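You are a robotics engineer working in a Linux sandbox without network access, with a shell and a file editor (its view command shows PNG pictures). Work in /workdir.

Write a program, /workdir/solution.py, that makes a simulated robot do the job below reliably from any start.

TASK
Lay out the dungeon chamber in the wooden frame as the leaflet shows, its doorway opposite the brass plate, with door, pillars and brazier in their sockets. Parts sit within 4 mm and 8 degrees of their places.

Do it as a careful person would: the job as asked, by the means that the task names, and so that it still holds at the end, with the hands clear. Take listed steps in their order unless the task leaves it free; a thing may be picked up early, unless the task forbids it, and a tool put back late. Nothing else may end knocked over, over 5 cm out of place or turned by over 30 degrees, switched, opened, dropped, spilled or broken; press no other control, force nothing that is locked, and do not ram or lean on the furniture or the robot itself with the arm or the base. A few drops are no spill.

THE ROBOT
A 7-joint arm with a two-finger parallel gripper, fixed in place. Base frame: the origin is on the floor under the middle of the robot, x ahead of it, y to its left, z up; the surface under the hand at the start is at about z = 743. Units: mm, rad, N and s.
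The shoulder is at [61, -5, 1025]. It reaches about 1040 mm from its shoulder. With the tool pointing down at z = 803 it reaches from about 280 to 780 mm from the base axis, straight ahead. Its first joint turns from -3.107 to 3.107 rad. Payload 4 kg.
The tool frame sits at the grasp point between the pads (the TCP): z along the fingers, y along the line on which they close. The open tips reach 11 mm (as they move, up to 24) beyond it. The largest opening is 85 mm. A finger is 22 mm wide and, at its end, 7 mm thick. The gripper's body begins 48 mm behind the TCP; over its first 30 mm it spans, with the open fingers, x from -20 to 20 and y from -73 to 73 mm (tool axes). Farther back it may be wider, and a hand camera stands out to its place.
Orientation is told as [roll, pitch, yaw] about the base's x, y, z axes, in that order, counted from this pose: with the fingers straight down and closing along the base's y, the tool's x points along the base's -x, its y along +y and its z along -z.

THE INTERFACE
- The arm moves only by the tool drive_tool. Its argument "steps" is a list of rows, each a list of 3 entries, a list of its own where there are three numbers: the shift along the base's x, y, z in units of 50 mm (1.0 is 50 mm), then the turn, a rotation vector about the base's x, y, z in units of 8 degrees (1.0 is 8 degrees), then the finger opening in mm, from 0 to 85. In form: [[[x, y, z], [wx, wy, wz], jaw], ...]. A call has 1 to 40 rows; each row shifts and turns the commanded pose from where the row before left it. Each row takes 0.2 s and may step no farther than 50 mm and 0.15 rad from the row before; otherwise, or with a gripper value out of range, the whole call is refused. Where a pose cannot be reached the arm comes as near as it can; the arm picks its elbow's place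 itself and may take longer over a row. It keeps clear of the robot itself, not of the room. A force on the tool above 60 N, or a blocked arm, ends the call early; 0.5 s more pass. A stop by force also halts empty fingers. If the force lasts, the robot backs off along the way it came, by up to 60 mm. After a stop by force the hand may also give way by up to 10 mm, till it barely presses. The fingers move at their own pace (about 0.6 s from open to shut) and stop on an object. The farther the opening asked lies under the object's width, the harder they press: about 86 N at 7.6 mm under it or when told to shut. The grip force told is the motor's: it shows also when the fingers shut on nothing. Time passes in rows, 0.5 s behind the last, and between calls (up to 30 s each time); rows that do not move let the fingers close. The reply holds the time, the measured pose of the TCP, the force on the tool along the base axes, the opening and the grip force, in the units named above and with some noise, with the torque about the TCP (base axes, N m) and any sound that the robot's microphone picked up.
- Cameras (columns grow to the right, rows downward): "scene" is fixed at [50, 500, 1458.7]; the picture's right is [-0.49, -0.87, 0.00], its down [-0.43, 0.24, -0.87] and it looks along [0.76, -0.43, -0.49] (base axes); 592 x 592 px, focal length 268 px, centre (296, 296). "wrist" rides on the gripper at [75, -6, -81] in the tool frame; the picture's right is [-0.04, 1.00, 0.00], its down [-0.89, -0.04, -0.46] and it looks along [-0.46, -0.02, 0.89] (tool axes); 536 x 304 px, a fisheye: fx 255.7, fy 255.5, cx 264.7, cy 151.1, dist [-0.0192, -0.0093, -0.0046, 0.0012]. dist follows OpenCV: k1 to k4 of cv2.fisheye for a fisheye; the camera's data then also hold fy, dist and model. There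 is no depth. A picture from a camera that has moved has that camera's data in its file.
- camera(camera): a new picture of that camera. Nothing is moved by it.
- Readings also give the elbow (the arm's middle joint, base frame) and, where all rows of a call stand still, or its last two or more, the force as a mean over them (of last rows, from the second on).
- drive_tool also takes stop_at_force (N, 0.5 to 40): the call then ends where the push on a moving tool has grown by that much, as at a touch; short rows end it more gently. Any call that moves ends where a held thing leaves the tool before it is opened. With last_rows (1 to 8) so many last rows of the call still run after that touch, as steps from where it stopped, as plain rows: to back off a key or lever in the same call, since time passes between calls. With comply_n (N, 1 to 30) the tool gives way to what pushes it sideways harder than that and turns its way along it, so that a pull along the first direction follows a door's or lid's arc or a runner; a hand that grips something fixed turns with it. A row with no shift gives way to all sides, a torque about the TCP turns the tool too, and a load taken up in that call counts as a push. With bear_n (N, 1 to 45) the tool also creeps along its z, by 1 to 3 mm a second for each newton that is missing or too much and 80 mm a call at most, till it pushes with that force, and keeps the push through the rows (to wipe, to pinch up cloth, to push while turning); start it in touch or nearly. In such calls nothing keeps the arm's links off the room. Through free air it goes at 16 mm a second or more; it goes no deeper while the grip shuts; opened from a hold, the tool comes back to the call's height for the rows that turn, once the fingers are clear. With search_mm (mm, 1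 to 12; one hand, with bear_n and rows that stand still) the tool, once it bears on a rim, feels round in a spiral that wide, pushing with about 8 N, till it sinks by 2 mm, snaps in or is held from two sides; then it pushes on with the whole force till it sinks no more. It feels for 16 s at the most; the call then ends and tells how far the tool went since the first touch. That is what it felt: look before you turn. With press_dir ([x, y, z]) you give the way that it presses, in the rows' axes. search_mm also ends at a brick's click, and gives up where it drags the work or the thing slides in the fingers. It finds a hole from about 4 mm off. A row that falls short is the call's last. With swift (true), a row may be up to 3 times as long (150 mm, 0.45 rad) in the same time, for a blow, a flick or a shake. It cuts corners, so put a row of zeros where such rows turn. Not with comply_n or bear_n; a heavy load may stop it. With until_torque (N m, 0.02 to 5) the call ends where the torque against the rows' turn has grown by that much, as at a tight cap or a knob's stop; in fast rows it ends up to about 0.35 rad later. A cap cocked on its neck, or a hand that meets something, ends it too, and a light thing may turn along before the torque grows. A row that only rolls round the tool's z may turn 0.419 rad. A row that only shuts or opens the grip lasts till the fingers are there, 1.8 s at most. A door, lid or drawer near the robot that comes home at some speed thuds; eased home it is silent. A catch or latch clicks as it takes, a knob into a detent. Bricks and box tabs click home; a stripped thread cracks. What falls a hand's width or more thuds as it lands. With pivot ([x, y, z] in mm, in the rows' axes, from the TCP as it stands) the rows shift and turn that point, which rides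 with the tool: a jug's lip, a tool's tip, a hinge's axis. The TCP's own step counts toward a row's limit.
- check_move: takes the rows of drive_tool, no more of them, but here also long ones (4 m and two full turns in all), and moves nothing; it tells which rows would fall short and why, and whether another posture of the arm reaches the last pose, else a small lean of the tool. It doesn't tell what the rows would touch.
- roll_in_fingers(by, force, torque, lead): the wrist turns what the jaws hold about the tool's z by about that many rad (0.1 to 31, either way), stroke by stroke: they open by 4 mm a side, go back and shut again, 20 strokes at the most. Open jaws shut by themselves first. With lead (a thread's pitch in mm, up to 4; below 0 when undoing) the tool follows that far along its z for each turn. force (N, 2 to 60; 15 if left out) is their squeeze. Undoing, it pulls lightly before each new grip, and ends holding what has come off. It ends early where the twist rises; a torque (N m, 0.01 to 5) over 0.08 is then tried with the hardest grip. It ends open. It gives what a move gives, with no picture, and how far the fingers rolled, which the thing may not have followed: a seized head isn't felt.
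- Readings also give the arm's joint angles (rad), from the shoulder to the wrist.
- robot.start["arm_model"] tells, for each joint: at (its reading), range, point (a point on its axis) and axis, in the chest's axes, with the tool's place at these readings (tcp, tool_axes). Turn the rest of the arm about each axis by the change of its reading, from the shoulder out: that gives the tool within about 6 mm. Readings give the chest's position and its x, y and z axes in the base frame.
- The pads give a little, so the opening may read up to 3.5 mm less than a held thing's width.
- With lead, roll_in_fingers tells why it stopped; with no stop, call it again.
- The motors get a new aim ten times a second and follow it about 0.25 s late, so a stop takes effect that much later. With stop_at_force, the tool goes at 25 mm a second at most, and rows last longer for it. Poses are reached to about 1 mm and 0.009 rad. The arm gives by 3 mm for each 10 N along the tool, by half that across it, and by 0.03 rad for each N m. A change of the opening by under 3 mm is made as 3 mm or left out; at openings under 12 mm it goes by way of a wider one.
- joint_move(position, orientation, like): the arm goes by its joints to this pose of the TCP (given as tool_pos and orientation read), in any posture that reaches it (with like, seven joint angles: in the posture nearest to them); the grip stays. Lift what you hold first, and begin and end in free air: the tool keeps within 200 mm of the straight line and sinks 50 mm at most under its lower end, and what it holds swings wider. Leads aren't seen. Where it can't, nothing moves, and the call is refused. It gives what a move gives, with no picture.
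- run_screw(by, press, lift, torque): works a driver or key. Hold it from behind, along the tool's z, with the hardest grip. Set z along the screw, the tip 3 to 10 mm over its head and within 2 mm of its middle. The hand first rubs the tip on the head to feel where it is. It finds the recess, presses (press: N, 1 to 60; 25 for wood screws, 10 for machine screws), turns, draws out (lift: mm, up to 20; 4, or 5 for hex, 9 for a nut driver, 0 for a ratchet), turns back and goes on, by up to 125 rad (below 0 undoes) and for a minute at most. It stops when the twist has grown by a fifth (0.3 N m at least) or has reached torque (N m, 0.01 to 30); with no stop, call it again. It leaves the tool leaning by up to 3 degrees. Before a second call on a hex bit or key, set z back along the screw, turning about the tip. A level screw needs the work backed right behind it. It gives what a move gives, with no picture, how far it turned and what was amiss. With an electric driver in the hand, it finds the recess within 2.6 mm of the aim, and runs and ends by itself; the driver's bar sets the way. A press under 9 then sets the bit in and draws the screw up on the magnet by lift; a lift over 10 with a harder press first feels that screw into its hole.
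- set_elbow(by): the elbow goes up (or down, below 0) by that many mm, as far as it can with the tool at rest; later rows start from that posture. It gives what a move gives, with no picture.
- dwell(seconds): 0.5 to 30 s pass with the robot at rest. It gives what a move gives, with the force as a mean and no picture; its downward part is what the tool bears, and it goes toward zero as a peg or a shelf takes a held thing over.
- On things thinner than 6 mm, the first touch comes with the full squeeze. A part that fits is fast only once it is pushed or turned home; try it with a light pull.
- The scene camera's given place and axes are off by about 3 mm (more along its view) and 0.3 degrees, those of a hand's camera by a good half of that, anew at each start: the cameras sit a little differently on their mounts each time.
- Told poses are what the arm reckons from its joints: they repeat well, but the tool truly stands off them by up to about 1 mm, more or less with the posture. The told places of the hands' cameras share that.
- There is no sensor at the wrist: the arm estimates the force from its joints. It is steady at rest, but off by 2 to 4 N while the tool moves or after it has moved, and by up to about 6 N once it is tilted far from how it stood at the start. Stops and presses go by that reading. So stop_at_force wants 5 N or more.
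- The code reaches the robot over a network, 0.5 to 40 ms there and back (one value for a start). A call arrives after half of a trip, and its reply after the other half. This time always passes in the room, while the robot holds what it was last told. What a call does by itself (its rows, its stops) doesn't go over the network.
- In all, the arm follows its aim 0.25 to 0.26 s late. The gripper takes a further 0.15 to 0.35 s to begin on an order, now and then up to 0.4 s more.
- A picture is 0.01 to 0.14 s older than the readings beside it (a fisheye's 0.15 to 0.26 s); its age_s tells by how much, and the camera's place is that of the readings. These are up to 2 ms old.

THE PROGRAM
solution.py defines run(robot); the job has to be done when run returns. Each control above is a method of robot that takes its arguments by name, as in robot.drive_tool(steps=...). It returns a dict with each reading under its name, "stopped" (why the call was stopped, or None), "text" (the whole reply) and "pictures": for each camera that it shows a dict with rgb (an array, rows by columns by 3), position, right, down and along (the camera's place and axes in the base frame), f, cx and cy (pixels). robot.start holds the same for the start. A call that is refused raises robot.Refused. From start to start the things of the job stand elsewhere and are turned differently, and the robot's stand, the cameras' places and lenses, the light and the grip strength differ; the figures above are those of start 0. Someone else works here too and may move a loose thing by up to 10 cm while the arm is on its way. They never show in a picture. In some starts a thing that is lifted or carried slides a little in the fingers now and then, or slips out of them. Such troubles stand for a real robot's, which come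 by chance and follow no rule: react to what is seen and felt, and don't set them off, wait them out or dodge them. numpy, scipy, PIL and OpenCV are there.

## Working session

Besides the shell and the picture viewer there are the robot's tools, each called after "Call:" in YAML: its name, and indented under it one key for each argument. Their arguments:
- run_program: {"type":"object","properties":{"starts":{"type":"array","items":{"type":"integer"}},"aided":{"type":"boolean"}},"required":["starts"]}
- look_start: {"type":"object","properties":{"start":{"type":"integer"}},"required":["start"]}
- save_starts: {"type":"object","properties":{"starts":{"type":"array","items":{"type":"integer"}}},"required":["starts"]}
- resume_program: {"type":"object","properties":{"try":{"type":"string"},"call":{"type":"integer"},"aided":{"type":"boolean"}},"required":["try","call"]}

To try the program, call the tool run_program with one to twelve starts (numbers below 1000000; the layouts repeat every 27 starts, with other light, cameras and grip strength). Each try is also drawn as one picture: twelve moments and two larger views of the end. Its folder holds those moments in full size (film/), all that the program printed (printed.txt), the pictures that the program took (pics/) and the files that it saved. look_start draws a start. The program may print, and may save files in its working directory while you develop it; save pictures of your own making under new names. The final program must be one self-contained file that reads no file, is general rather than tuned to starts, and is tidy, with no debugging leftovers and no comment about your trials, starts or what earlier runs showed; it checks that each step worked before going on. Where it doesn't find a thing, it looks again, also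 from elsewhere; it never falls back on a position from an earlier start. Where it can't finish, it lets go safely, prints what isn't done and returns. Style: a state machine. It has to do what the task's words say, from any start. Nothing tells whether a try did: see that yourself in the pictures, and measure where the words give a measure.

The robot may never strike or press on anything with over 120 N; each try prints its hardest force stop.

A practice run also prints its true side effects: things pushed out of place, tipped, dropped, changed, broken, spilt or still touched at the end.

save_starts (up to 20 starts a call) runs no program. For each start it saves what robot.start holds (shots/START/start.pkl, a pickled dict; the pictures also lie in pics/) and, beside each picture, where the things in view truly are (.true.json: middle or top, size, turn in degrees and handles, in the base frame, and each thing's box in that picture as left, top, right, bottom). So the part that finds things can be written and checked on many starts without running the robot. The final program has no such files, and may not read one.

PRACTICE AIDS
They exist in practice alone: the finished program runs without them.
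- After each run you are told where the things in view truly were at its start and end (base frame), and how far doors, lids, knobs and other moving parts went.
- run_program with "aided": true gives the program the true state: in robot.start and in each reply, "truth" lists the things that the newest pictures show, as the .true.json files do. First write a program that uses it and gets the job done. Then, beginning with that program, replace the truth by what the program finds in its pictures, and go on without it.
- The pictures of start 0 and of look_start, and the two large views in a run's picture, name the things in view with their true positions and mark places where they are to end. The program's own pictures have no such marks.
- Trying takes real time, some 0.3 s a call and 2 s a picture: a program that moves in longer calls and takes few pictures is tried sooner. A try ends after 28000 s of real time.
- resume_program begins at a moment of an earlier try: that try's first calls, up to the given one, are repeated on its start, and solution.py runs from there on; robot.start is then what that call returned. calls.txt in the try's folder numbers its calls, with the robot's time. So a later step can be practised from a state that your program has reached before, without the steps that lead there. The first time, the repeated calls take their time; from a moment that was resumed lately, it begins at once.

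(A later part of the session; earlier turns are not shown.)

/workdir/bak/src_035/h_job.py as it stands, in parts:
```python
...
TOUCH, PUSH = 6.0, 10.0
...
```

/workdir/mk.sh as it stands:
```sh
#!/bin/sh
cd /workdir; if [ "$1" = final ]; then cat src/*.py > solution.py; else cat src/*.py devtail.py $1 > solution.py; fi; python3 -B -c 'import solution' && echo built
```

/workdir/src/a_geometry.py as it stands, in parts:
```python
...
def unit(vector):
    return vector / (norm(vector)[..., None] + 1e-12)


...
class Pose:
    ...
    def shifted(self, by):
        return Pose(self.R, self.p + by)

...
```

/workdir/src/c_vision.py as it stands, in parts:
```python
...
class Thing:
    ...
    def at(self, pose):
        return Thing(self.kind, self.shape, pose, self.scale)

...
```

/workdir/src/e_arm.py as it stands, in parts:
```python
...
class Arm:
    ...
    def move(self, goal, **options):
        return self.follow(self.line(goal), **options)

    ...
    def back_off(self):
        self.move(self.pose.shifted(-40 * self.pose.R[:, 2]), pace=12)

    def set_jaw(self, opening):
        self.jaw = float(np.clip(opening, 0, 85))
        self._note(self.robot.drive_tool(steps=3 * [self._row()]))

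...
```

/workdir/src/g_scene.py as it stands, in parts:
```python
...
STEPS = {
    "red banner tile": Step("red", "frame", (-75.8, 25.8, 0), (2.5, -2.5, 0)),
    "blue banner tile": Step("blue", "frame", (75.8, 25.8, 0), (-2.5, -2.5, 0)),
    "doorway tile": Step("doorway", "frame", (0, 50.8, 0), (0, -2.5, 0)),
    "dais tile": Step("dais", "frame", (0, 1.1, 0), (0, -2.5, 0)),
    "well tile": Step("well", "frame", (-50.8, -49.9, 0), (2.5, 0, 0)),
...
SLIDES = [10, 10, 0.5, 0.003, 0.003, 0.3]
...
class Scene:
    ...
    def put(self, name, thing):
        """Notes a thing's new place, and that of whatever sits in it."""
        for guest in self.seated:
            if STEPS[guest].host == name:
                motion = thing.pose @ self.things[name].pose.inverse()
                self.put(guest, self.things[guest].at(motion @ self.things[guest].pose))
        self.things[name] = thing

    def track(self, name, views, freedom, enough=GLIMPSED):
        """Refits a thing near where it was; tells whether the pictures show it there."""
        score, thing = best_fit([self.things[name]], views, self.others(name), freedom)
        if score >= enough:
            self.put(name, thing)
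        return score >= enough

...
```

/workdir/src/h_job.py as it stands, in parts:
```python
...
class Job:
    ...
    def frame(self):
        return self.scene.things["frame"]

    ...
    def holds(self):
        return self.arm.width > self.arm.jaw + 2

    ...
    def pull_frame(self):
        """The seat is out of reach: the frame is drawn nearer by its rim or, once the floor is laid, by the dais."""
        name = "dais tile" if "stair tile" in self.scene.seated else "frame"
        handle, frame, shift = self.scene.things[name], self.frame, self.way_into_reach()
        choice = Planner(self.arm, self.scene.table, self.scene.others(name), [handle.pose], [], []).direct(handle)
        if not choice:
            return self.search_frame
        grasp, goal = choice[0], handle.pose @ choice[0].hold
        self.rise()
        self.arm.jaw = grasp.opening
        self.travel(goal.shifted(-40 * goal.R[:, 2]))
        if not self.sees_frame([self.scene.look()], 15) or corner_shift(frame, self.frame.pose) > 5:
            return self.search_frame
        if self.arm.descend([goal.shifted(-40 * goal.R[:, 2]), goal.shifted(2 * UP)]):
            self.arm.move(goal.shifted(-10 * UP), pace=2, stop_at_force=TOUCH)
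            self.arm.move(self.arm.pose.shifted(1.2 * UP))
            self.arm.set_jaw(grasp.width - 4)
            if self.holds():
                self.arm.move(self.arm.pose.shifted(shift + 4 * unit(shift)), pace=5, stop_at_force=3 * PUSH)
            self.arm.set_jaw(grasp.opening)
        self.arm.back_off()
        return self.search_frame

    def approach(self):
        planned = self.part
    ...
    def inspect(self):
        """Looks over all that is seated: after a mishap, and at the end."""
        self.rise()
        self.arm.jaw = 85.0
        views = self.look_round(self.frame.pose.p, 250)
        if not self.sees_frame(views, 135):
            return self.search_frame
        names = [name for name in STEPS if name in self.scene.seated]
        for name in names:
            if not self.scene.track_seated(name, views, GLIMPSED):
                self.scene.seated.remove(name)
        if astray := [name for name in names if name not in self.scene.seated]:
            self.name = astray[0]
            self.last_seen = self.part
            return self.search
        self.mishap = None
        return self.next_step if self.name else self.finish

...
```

```bash
cd /workdir && cp -r src bak/src_050 && python3 - <<'E'
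p='src/h_job.py'; s=open(p).read()
a='''            if self.holds():
                self.arm.move(self.arm.pose.shifted(shift + 4 * unit(shift)), pace=5, stop_at_force=3 * PUSH)
            self.arm.set_jaw(grasp.opening)
        self.arm.back_off()
        return self.search_frame
'''
b='''            if self.holds():
                self.arm.move(self.arm.pose.shifted(shift + 4 * unit(shift)), pace=5, stop_at_force=3 * PUSH)
                self.scene.put("frame", frame.at(frame.pose.shifted((self.arm.pose.p - goal.p) * [1, 1, 0])))
            self.arm.set_jaw(grasp.opening)
        self.arm.back_off()
        return self.inspect
'''
assert a in s; s=s.replace(a,b)
a='''        names = [name for name in STEPS if name in self.scene.seated]
        for name in names:
'''
b='''        self.scene.track("frame", views, SLIDES)
        names = [name for name in STEPS if name in self.scene.seated]
        for name in names:
'''
assert a in s; s=s.replace(a,b)
open(p,'w').write(s)
E
python3 mkres.py 047_start49 'doorway tile'; cat tr.sh ts.sh endchk.py
```

```text
built
resume 047_start49 at call 78
#!/bin/sh
# tr.sh RUN [from-pattern] : compact trace
awk -v p="${2:-.}" '$0~p{f=1} f' runs/$1/trace.txt | grep -v -E "move|jaw|held q0.00" | awk '/^[A-Z]/{printf "\n%s",$0; next}{printf " |%s",$0}' | sed -E 's/  */ /g; s/ d \[[^]]*\] \[[^]]*\]//g; s/ t [0-9]+ cpu/ cpu/; s/ misses$//' | cut -c1-${3:-200}
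#!/bin/sh
./tr.sh $1 "${2:-.}" 400 | grep -E "^(SEARCH|PLAN|PRESS|INSPECT|PUT|LOST|GIVE|Trace)" | sed -E 's/hold \[[^]]*\]//; s/ q \[[^]]*\]//; s/ F \[.*//; s/see [a-z ]*//; s/stopover None//; s/ banner//; s/ tile//' | cut -c1-120
from dev import *
np.set_printoptions(precision=1,suppress=True,linewidth=200)
NOM={'red':[(-75,25)],'blue':[(75,25)],'doorway':[(0,50)],'dais':[(0,0)],'well':[(-50,-50)],'stair':[(50,-50)],'door':[(0,64)],'pillar':[(-62.5,12.5),(62.5,12.5)],'brazier':[(0,0)]}
A={k:[] for k in NOM}
for r in runs(*map(int,sys.argv[1:])):
    if 'laid out' not in open(f'runs/{r}/printed.txt').read(): continue
    st,C=pickle.load(open(f'runs/{r}/rec.pkl','rb')); T=[c for c in C if c[0]=='camera'][-1][2]['truth']
    F=[t for t in T if kind_of(t)=='frame'][0]; s=F['size'][0]/232.8; R=turn_z(np.radians(F['yaw']))
    for t in T:
        k=kind_of(t)
        if k in NOM:
            p=(np.array(t['centre'])-F['centre'])@R; d=min((p[:2]-s*np.array(n) for n in NOM[k]),key=norm); n=SYMMETRY[k]
            A[k].append([*d,norm(d),(t['foot_top_z'][0]-F['foot_top_z'][0])/s,np.degrees(wrap(np.radians(t['yaw']-F['yaw'])*n)/n),t['tilt']])
for k,a in A.items(): a=np.array(a); print(k.ljust(8),len(a),'mean',a.mean(0),'min',a.min(0),'max',a.max(0))
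```

Call:
resume_program:
  try: "047_start49"
  call: 78
  aided: true

```text
start 49: the program ran to its end; ended at 616 s after 239 calls; force stops 0; side effects: none; picture: runs/051_start49/film.png
truly, at the start (base frame, mm): terrain frame middle [665.0, -6.0, 752.0], turned -105.0 degrees; red banner tile middle [506.0, -170.0, 766.0], turned 117.0 degrees; blue banner tile middle [580.0, -299.0, 766.0], turned -107.0 degrees; doorway tile middle [629.0, 246.0, 766.0], turned -114.0 degrees; dais tile middle [608.0, 376.0, 756.0], turned -25.0 degrees; well tile middle [784.0, 206.0, 766.0], turned 174.0 degrees; stair tile middle [695.0, -228.0, 766.0], turned -128.0 degrees; arched door middle [795.0, 275.0, 773.0], turned -99.0 degrees; stone pillar middle [662.0, -363.0, 772.0], turned -126.0 degrees; stone pillar middle [459.0, -355.0, 772.0], turned -108.0 degrees; brazier middle [692.0, 226.0, 766.0], turned -105.0 degrees
truly, at the end (base frame, mm): terrain frame middle [696.0, 5.0, 752.0], turned -105.0 degrees; red banner tile middle [743.0, 75.0, 779.0], turned -105.0 degrees; blue banner tile middle [702.0, -79.0, 779.0], turned -105.0 degrees; doorway tile middle [748.0, -8.0, 779.0], turned -105.0 degrees; dais tile middle [697.0, 6.0, 769.0], turned 75.0 degrees; well tile middle [658.0, 71.0, 779.0], turned -105.0 degrees; stair tile middle [632.0, -31.0, 779.0], turned -105.0 degrees; arched door middle [762.0, -12.0, 790.0], turned -105.0 degrees; stone pillar middle [727.0, 66.0, 789.0], turned -15.0 degrees; stone pillar middle [692.0, -63.0, 789.0], turned -15.0 degrees; brazier middle [697.0, 7.0, 801.0], turned -105.0 degrees; leaflet middle [990.0, 57.0, 877.0], turned -89.0 degrees
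The chamber is laid out.
{'pull_frame': 1, 'inspect': 2, 'search': 1, 'approach': 11} cpu 99
```

```bash
cd /workdir && ./tr.sh 051_start49 . 260 | head -24; python3 endchk.py 51
```

```text
STRAIGHTEN [None] call 1 cpu 1
NEXT_STEP [None] call 1 cpu 1
PLAN [doorway tile] call 1 cpu 1
PULL_FRAME [doorway tile] call 1 cpu 1 | see frame True q0.74 err [-0.3 -0.9 0.2] yaw -0.6 tilt 0/0
INSPECT [doorway tile] call 11 cpu 2 | see frame True q0.51 err [-1.5 -4.9 0.5] yaw -0.3 tilt 0/0 | see frame True q0.66 err [-0.5 -0.9 0.4] yaw -0.2 tilt 0/0 | see red banner tile True q0.73 err [-0.2 -1. 0.1] yaw -0.3 tilt 0/0 | see blue banner tile True q0.
SEARCH [red banner tile] call 18 cpu 8 | see red banner tile True q0.47 err [ 0.5 -0.5 2.3] yaw -0.2 tilt 1/0 | see blue banner tile True q0.72 err [-0.2 -0.3 0.3] yaw 0.2 tilt 1/0 | see well tile True q0.61 err [ 0.6 -1.4 0.4] yaw -0.7 tilt 0/0
PLAN [red banner tile] call 24 cpu 68 | cost 0.0 width 10.3 hold [-20. 5.3 39.3] stopover None q [ 0.1 1.2 0. 0.6 -0. 1.3 -0.4] tilt 1
APPROACH [red banner tile] call 24 cpu 68 | see red banner tile True q0.62 err [ 1. -0.2 1.9] yaw -0.2 tilt 1/0
TAKE [red banner tile] call 26 cpu 69 | see red banner tile True q0.66 err [ 0.6 -1. 1. ] yaw -0.3 tilt 1/0
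CARRY [red banner tile] call 29 cpu 69
AIM [red banner tile] call 31 cpu 69 | held q0.74/0.75 err [-0.5 -0.7 0.7] yaw -0.5 tilt 1/0 | see frame True q0.73 err [-0.2 0.3 0.8] yaw -0.1 tilt 0/0
AIM [red banner tile] call 33 cpu 69 | held q0.73/0.73 err [-0.3 -0.4 0. ] yaw -0.0 tilt 0/0 | see frame True q0.66 err [0. 0.2 1.2] yaw -0.3 tilt 0/0
LOWER [red banner tile] call 34 cpu 70 | offset [ 2.1 -2.8 0.2] F [ 0.2 1.3 -0.3]
PRESS [red banner tile] call 36 cpu 70 | offset [ 1.6 -1.6 -0.1] F [-0.3 1.7 4.2]
CLOSE_UP [red banner tile] call 38 cpu 70 | offset [ 0.5 -0.2 0.4] F [-0.7 1.4 0.5]
LET_GO [red banner tile] call 40 cpu 70
CHECK [red banner tile] call 42 cpu 70 | see frame True q0.70 err [-0.3 -0. 0.5] yaw -0.2 tilt 0/0 | see red banner tile True q0.63 err [ 0.2 -0.6 0.1] yaw -0.4 tilt 1/0
NEXT_STEP [red banner tile] call 43 cpu 70
PLAN [blue banner tile] call 43 cpu 70 | cost 0.0 width 10.3 hold [20. 5.3 39.3] stopover None q [-0.1 1. 0. 1. 0. 1.1 -0.1] tilt 1
APPROACH [blue banner tile] call 43 cpu 70 | see blue banner tile True q0.69 err [-0. -0.3 0.2] yaw 0.2 tilt 1/0
TAKE [blue banner tile] call 46 cpu 71 | see blue banner tile True q0.70 err [-0.3 -0.9 0.3] yaw 0.3 tilt 1/0
CARRY [blue banner tile] call 49 cpu 71
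AIM [blue banner tile] call 51 cpu 71 | held q0.73/0.74 err [-0.1 -1.1 0.3] yaw 0.1 tilt 1/0 | see frame True q0.74 err [-0.2 -1.2 0.9] yaw -0.2 tilt 0/0
red      1 mean [-0.5  0.9  1.  12.3  0.   0. ] min [-0.5  0.9  1.  12.3  0.   0. ] max [-0.5  0.9  1.  12.3  0.   0. ]
blue     1 mean [ 0.3  1.1  1.2 12.3  0.   0. ] min [ 0.3  1.1  1.2 12.3  0.   0. ] max [ 0.3  1.1  1.2 12.3  0.   0. ]
doorway  1 mean [-0.9  0.8  1.2 12.3  0.   0. ] min [-0.9  0.8  1.2 12.3  0.   0. ] max [-0.9  0.8  1.2 12.3  0.   0. ]
dais     1 mean [-1.2  0.7  1.4 12.3  0.   0. ] min [-1.2  0.7  1.4 12.3  0.   0. ] max [-1.2  0.7  1.4 12.3  0.   0. ]
well     1 mean [-1.1 -1.   1.4 12.3  0.   0. ] min [-1.1 -1.   1.4 12.3  0.   0. ] max [-1.1 -1.   1.4 12.3  0.   0. ]
stair    1 mean [-1.5  0.3  1.5 12.3  0.   0. ] min [-1.5  0.3  1.5 12.3  0.   0. ] max [-1.5  0.3  1.5 12.3  0.   0. ]
door     1 mean [-0.7  0.5  0.8 16.1  0.   0. ] min [-0.7  0.5  0.8 16.1  0.   0. ] max [-0.7  0.5  0.8 16.1  0.   0. ]
pillar   2 mean [-0.1  0.7  1.1 16.1  0.   0. ] min [-0.9  0.5  0.9 16.1  0.   0. ] max [ 0.7  0.9  1.3 16.1  0.   0. ]
brazier  1 mean [-2.2  0.4  2.2 33.1  0.   0. ] min [-2.2  0.4  2.2 33.1  0.   0. ] max [-2.2  0.4  2.2 33.1  0.   0. ]
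```

View /workdir/runs/051_start49/film.png

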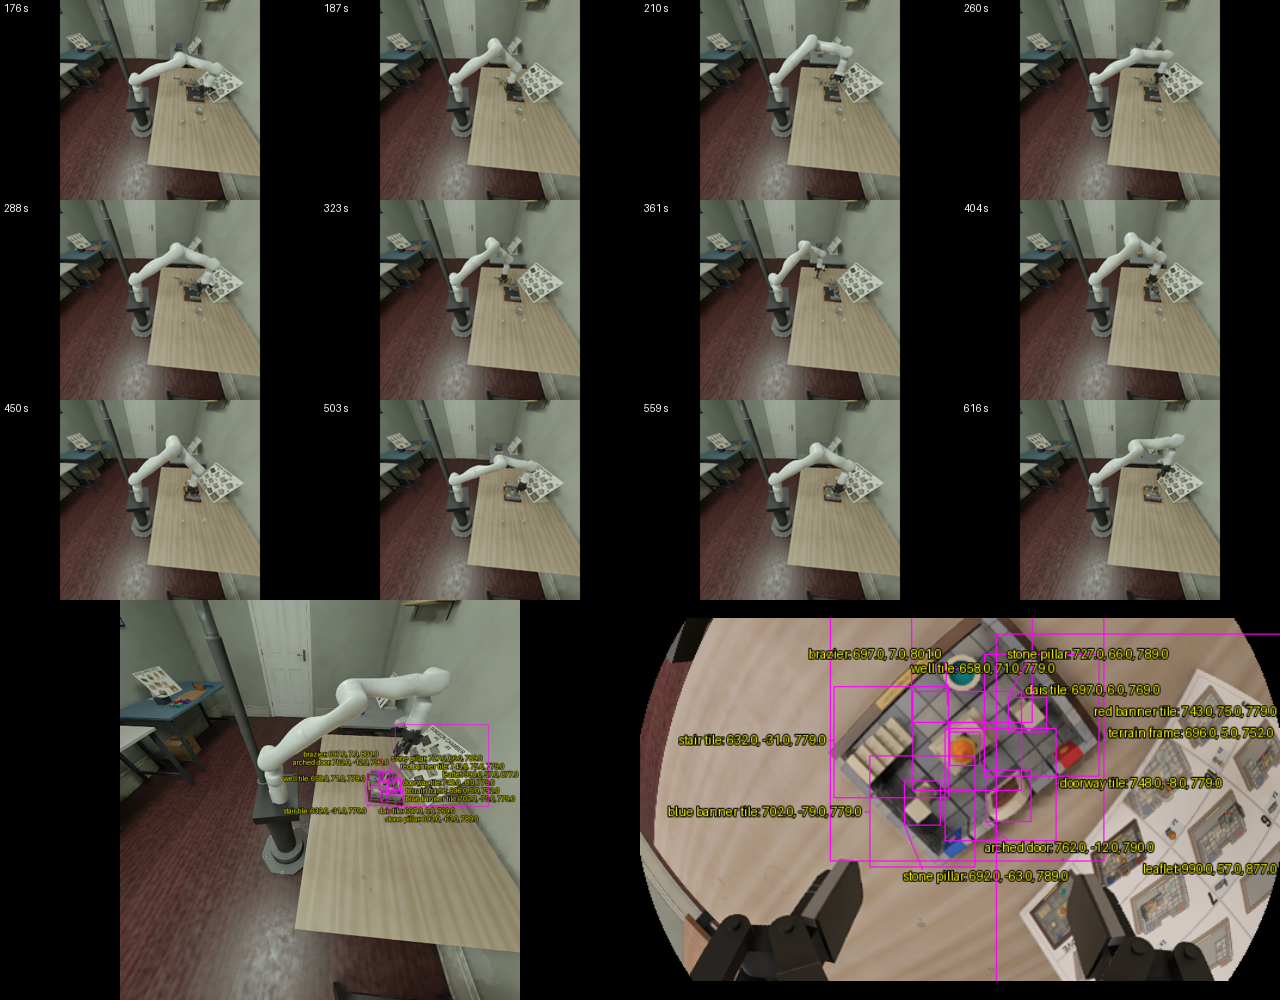

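```bash
cd /workdir && ./mk.sh && cp -r src bak/src_052 && cat src/a_geometry.py src/b_shapes.py
```

```text
built
"""Lays out the dungeon chamber in its frame, step by step as the leaflet shows.

The frame and the parts are found by fitting models of them to the wrist camera's pictures; the table's height is felt.
Each part is looked at, taken, seen again in the fingers, lowered by touch into its place and checked there. What has
been moved or has slipped is searched for and taken anew. The state machine is the class Job. Units: mm, rad, N.
"""
import contextlib
import functools
import itertools
from collections import Counter, namedtuple

import cv2
import numpy as np
from scipy import ndimage
from scipy.optimize import linear_sum_assignment
from scipy.spatial import ConvexHull
from scipy.spatial.transform import Rotation

UP = np.array([0.0, 0.0, 1.0])


# ---------------------------------------------------------------- geometry

def turn(vector):
    return Rotation.from_rotvec(vector).as_matrix()


def turn_z(angle):
    c, s = np.cos(angle), np.sin(angle)
    return np.array([[c, -s, 0.0], [s, c, 0.0], [0.0, 0.0, 1.0]])


def turn_y(angle):
    c, s = np.cos(angle), np.sin(angle)
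    return np.array([[c, 0.0, s], [0.0, 1.0, 0.0], [-s, 0.0, c]])


def turn_vector(matrix):
    return Rotation.from_matrix(matrix).as_rotvec()


def norm(vector):
    return np.linalg.norm(vector, axis=-1)


def unit(vector):
    return vector / (norm(vector)[..., None] + 1e-12)


def wrap(angle):
    return (angle + np.pi) % (2 * np.pi) - np.pi


def some_of(items, count):
    return np.resize(np.random.default_rng(0).permutation(items), count)


class Pose:
    """A rigid placement: the columns of R are its axes, p is its origin."""

    def __init__(self, R=np.eye(3), p=(0, 0, 0)):
        self.R, self.p = np.array(R, float), np.array(p, float)

    def __matmul__(self, other):
        return Pose(self.R @ other.R, self.R @ other.p + self.p)

    def __call__(self, points):
        return self.rotate(points) + self.p

    def rotate(self, vectors):
        return np.asarray(vectors) @ self.R.T

    def inverse(self):
        return Pose(self.R.T, -self.R.T @ self.p)

    def shifted(self, by):
        return Pose(self.R, self.p + by)

    def turned(self, vector, about):
        R = turn(vector)
        return Pose(R @ self.R, about + R @ (self.p - about))

    @property
    def yaw(self):
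        return np.arctan2(self.R[1, 0], self.R[0, 0])

    @property
    def tilt(self):
        return np.arccos(np.clip(self.R[2, 2], -1, 1))


class Solid:
    """A convex piece of a thing, of one material."""

    def __init__(self, points, material=None):
        self.points = np.array(points, float)
        self.material = material
        hull = ConvexHull(self.points)
        self.planes = np.unique(hull.equations.round(5), axis=0)
        self.triangles = self.points[hull.simplices]
        self.normals = hull.equations[:, :3]
        self.edges = []
        for i, neighbours in enumerate(hull.neighbors):
            for k, j in enumerate(neighbours):
                if i < j and self.normals[i] @ self.normals[j] < 0.9999:
                    a, b = np.delete(self.triangles[i], k, axis=0)
                    self.edges.append((a, b, self.normals[i], self.normals[j]))


def box(x0, x1, y0, y1, z0, z1, material=None):
    return Solid(list(itertools.product((x0, x1), (y0, y1), (z0, z1))), material)


def block(half_x, half_y, z0, z1, material):
    return box(-half_x, half_x, -half_y, half_y, z0, z1, material)


def lathe(profile, material, x=0.0, y=0.0):
    angles = np.arange(16) * np.pi / 8
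    return Solid([(x + r * np.cos(a), y + r * np.sin(a), z) for r, z in profile for a in angles], material)


def socketed(outer, inner, z0, floor, z1, material, floor_material=None):
    """A slab with a rectangular recess; outer and inner are (x0, x1, y0, y1)."""
    x0, x1, y0, y1 = outer
    a0, a1, b0, b1 = inner
    return [box(x0, a0, y0, y1, z0, z1, material), box(a1, x1, y0, y1, z0, z1, material),
            box(a0, a1, y0, b0, z0, z1, material), box(a0, a1, b1, y1, z0, z1, material),
            box(a0, a1, b0, b1, z0, floor, floor_material or material)]


class Body:
    """A union of convex solids."""

    def __init__(self, solids):
        self.solids = solids
        self.planes = np.vstack([s.planes for s in solids])
        self.firsts = np.cumsum([0] + [len(s.planes) for s in solids[:-1]])
        self.corners = np.vstack([s.points for s in solids])
        self.low, self.high = self.corners.min(0), self.corners.max(0)
        self.middle = (self.low + self.high) / 2
        self.radius = norm(self.corners - self.middle).max()

    def distances(self, points):
        """How far each point lies outside each solid (below 0: inside)."""
        return np.maximum.reduceat(points @ self.planes[:, :3].T + self.planes[:, 3], self.firsts, axis=1)

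    def hides(self, points, eye, margin):
        """Whether the body, grown by the margin, lies between each point and the eye."""
        height = points @ self.planes[:, :3].T + self.planes[:, 3] - margin
        rate = (eye - points) @ self.planes[:, :3].T
        rate[np.abs(rate) < 1e-9] = 1e-9
        t = -height / rate
        enter = np.maximum.reduceat(np.where(rate < 0, t, 0.0), self.firsts, axis=1)
        leave = np.minimum.reduceat(np.where(rate > 0, t, 1.0), self.firsts, axis=1)
        return (enter < leave).any(1)


class Shape(Body):
    """A body with what a camera can see of it: short pieces of edges, and spots of colour."""

    def __init__(self, solids, piece=5.0, joints=()):
        super().__init__(solids)
        rows = []
        edges = [e + (False,) for s in solids for e in s.edges]
        edges += [(np.array(a, float), np.array(b, float), UP, UP, True) for a, b in joints]
        for a, b, n1, n2, joint in edges:
            count = max(1, round(norm(b - a) / piece))
            if norm(b - a) > 2:
                rows += [np.r_[a + (b - a) * (i + 0.5) / count, (b - a) / count, n1, n2, joint] for i in range(count)]
        rows = np.array(rows)
        rows = rows[self._shows(rows) | (rows[:, 12] > 0)]
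        self.points, self.spans, self.side_a, self.side_b = np.split(rows[:, :12], 4, axis=1)
        self.is_joint = rows[:, 12] > 0
        self.is_sharp = ((self.side_a * self.side_b).sum(1) < 0.75) | self.is_joint
        spots = [self._spots_on(solid, plane, 0.8 * piece) for solid in solids for plane in solid.planes]
        self.spots, self.spot_normals, self.spot_materials = (np.concatenate(part) for part in zip(*spots))
        self._aspects = {}

    def _spots_on(self, solid, plane, pitch):
        normal = plane[:3]
        corners = solid.points[np.abs(solid.points @ normal + plane[3]) < 0.01]
        first = unit(np.cross(normal, UP if abs(normal[2]) < 0.99 else [0, 1, 0]))
        axes = np.array([first, np.cross(normal, first)])
        counts = (np.abs((corners - corners.mean(0)) @ axes.T).max(0) / pitch).astype(int)
        steps = np.array(list(itertools.product(*(range(-n, n + 1) for n in counts))))
        points = corners.mean(0) + pitch * steps @ axes
        room = np.sort(points @ solid.planes[:, :3].T + solid.planes[:, 3], 1)[:, -2]
        points = points[((room < -0.3 * pitch) | ~steps.any(1)) & (self.distances(points + 0.2 * normal).min(1) > 0)]
        return points, np.tile(normal, (len(points), 1)), np.full(len(points), solid.material)

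    def _shows(self, rows):
        """Edges that are neither buried nor a seam in a flat face of one material."""
        point, along, normal = rows[:, :3], unit(rows[:, 3:6]), rows[:, 6:9]
        materials = np.array([s.material for s in self.solids])
        around = []
        for angle in (np.arange(8) + 0.5) * np.pi / 4:
            d = self.distances(point + 0.2 * (np.cos(angle) * normal + np.sin(angle) * np.cross(along, normal)))
            around.append(np.where(d.min(1) < 0, materials[d.argmin(1)], ""))
        around = np.array(around).T
        filled = (around != "").sum(1)
        mixed = np.array([len(set(row) - {""}) > 1 for row in around])
        rounded = (rows[:, 6:9] * rows[:, 9:12]).sum(1) >= 0.75
        return (filled < 8) & ((filled != 4) | mixed | rounded)

    def edges_seen(self, eye):
        """Indices of the edge pieces that show from the eye (in the shape's own frame)."""
        sight = eye - self.points
        a, b = (sight * self.side_a).sum(1) > 0, (sight * self.side_b).sum(1) > 0
        facing = np.flatnonzero(np.where(self.is_sharp, a | b, a ^ b))
        return facing[~self.hides(self.points[facing], eye, -0.05)]

    def spots_seen(self, eye):
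        facing = np.flatnonzero((unit(eye - self.spots) * self.spot_normals).sum(1) > 0.3)
        return facing[~self.hides(self.spots[facing], eye, -0.05)]

    def aspect(self, eye):
        """A handful of the edge pieces and spots that show from about that direction."""
        key = tuple(np.rint(unit(eye - self.middle) * 5))
        if key not in self._aspects:
            eye = self.middle + unit(np.array(key)) * (250 + self.radius)
            self._aspects[key] = some_of(self.edges_seen(eye), 64), some_of(self.spots_seen(eye), 32)
        return self._aspects[key]


class Assembly(Shape):
    """Several shapes, each at its pose, taken as one."""

    def __init__(self, members):
        def joined(field, moved=lambda pose, values: values):
            return np.concatenate([moved(pose, getattr(shape, field)) for shape, pose in members])
        Body.__init__(self, [Solid(pose(s.points), s.material) for shape, pose in members for s in shape.solids])
        self.points, self.spots = (joined(field, Pose.__call__) for field in ("points", "spots"))
        self.spans, self.side_a, self.side_b, self.spot_normals = (
            joined(field, Pose.rotate) for field in ("spans", "side_a", "side_b", "spot_normals"))
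        self.is_joint, self.is_sharp, self.spot_materials = map(joined, ("is_joint", "is_sharp", "spot_materials"))
        self._aspects = {}


# ---------------------------------------------------------------- the kit
# Sizes are those of a kit with 25 mm flagstones; the kit at hand is measured against them.
# Each part has the axes that it has in the finished chamber: the brass plate lies toward -y.

LONG, SHORT = 49.7, 24.7
BEVEL = 1.3
SLAB, PAVING, WALL_TOP = 8.0, 9.0, 45.0
FRAME_BOARD, RIM = 12.0, 7.2
SOCKET_FLOOR, DAIS_SOCKET_FLOOR = 4.0, 21.0


def paving(x0, x1, y0, y1):
    return box(x0, x1, y0, y1, BEVEL, PAVING, "paving")


def wall(x0, x1, y0, y1):
    return box(x0, x1, y0, y1, PAVING, WALL_TOP, "wall")


def paving_joints(half_x, half_y, wanted):
    lines = [((x, y + 2), (x, y + 23)) for x in range(25 - half_x, half_x, 25) for y in range(-half_y, half_y, 25)]
    lines += [((x + 2, y), (x + 23, y)) for y in range(25 - half_y, half_y, 25) for x in range(-half_x, half_x, 25)]
    return [(a + (PAVING,), b + (PAVING,)) for a, b in lines if wanted(*np.mean([a, b], 0))]


def banner_tile(m, colour):
    cell = (*sorted((-0.7 * m, SHORT * m)), -25.7, 0.7)
    socket = (12.5 * m - 9.4, 12.5 * m + 9.4, -21.9, -3.1)
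    solids = socketed(cell, socket, BEVEL, SOCKET_FLOOR, SLAB, "paving")
    solids += [paving(-SHORT, SHORT, -LONG, -25.7), paving(-SHORT, SHORT, 0.7, LONG),
               paving(-SHORT * m, -0.7 * m, -25.7, 0.7),
               wall(-23.75 * m, -14.25 * m, -48.75, 48.75), wall(-14.25 * m, 23.75 * m, 39.25, 48.75),
               box(-6.1 * m, 16.1 * m, 38.1, 48.4, 18, WALL_TOP + 0.3, colour)]
    return Shape(solids, joints=paving_joints(25, 50, lambda x, y: np.hypot(x - 12.5 * m, y + 12.5) > 13))


def doorway_tile():
    solids = socketed((-25.7, 25.7, -0.7, SHORT), (-22.4, 22.4, 6.1, 21.9), BEVEL, SOCKET_FLOOR, SLAB, "paving")
    solids.append(paving(-25.7, 25.7, -SHORT, -0.7))
    for m in (1, -1):
        solids += [paving(25.7 * m, LONG * m, -SHORT, SHORT), wall(24.4 * m, 48.75 * m, 14.25, 23.75)]
    return Shape(solids, joints=paving_joints(50, 25, lambda x, y: y < 0 or abs(x) > 25))


def dais_tile():
    solids = [paving(-LONG, LONG, -SHORT, SHORT), block(30, 20, PAVING, 11.8, "sand")]
    solids += socketed((-21.9, 21.9, -14.9, 14.9), (-9.5, 9.5, -9.5, 9.5), 11.8, DAIS_SOCKET_FLOOR, 25.9, "sand")
    return Shape(solids, joints=paving_joints(50, 25, lambda x, y: abs(x) > 25))


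def well_tile():
    solids = [paving(-LONG, LONG, -SHORT, SHORT), wall(-48.75, -39.25, -23.75, 23.75),
              lathe([(17, PAVING), (17, 25.9)], "sand", 6), lathe([(12, PAVING), (12, 26.2)], "water", 6)]
    return Shape(solids, joints=paving_joints(50, 25, lambda x, y: True))


def stair_tile():
    solids = [paving(-LONG, LONG, -SHORT, SHORT), wall(39.25, 48.75, -23.75, 23.75)]
    solids += [box(-16 + 11.05 * i, -4.95 + 11.05 * i, -16, 16, PAVING, 15.8 + 7 * i, "sand") for i in range(5)]
    return Shape(solids, joints=paving_joints(50, 25, lambda x, y: x < 0))


def arched_door():
    def arch(radius, half_thickness, material):
        outline = [(radius, 4.9), (-radius, 4.9)]
        outline += [(radius * np.cos(a), 36.2 + radius * np.sin(a)) for a in np.linspace(0, np.pi, 9)]
        return Solid([(x, m * half_thickness, z) for x, z in outline for m in (1, -1)], material)
    return Shape([block(22, 7.4, BEVEL, 4.9, "sand"), arch(22, 4.55, "sand"), arch(15.7, 4.85, "wood")])


def pillar():
    return Shape([block(9, 9, 1, 11, "sand"), lathe([(7.25, 11), (7.25, 47.8)], "sand"),
                  block(8.9, 8.9, 47.8, 56, "sand")])


def brazier():
    return Shape([block(9, 9, BEVEL, 11.3, "iron"), lathe([(6.5, 11.3), (11.45, 22.9), (11.45, 31.1)], "brass"),
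                  lathe([(9.75, 31.1), (4.5, 38.5), (0.4, 45)], "flame")])


def terrain_frame():
    """Its origin lies in the middle of the mat."""
    foot = 2 - FRAME_BOARD
    section = [(0.8, foot), (0.8, RIM - 1.8), (2.6, RIM), (16, RIM), (16.4, foot)]
    solids = [block(100.8, 75.8, foot, 0, "mat"), box(-38, 38, -89.6, -78.9, RIM - 1, RIM + 0.3, "brass")]
    for m in (1, -1):
        solids += [Solid([(m * (100 + d), e * (75 + d), z) for d, z in section for e in (1, -1)], "wood"),
                   Solid([(e * (100 + d), m * (75 + d), z) for d, z in section for e in (1, -1)], "wood")]
    return Shape(solids, piece=10)


def leaflet():
    def sheet(x0, x1, y0, y1, front, material):
        return Solid(stand(box(x0, x1, y0, y1, -2, front).points), material)
    stand = Pose(turn([0.96, 0, 0]), [0, 0, 132])
    print_areas = [(-202, 103, 122, 140), (-192, -122, 36, 74), (18, 82, -134, -92), (110, 203, -156, -88)]
    return Shape([sheet(-210, 210, -160, 160, 1, "paper")] + [sheet(*a, 1.3, "ink") for a in print_areas], piece=20)


def tip_reach(opening):
    """How far the finger tips stand beyond the TCP."""
    return np.sqrt(57 ** 2 - (opening / 2 - 5) ** 2) - 32.5


@functools.lru_cache(maxsize=None)
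def fingers(opening):
    face, tip = opening / 2, tip_reach(opening)
    links = [(face, tip - 39), (face + 8, tip - 35), (face + 29, tip - 41), (face + 34, tip - 48), (66, -75), (5, -85)]
    solids = []
    for m in (1, -1):
        solids += [box(-11, 11, m * face, m * (face + 7), tip - 38, tip, "iron"),
                   box(-8, 8, m * (face + 7), m * (face + 14), tip - 40, tip - 7, "iron"),
                   Solid([(x, m * y, z) for y, z in links for x in (-18, 18)], "iron")]
    return Shape(solids)


HAND_BACK = Shape([box(-20, 20, -35, 35, -80, -48, "iron"), lathe([(42, -78), (48, -160), (48, -330)], "iron"),
                   box(45, 115, -45, 45, -135, -66, "iron")], piece=10)
LEAFLET_STAND = Shape([Solid([(x, y, z) for x in (-230, 230) for y, z in ((-93, 0), (93, 264), (93, 0))], "paper")],
                      piece=20)
SHAPES = {"leaflet": leaflet(), "frame": terrain_frame(), "red": banner_tile(1, "red"), "blue": banner_tile(-1, "blue"),
          "doorway": doorway_tile(), "dais": dais_tile(), "well": well_tile(), "stair": stair_tile(),
          "door": arched_door(), "pillar": pillar(), "brazier": brazier()}
SYMMETRY = {"red": 1, "blue": 1, "doorway": 1, "dais": 2, "well": 1, "stair": 1, "door": 2, "pillar": 4, "brazier": 4}
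```

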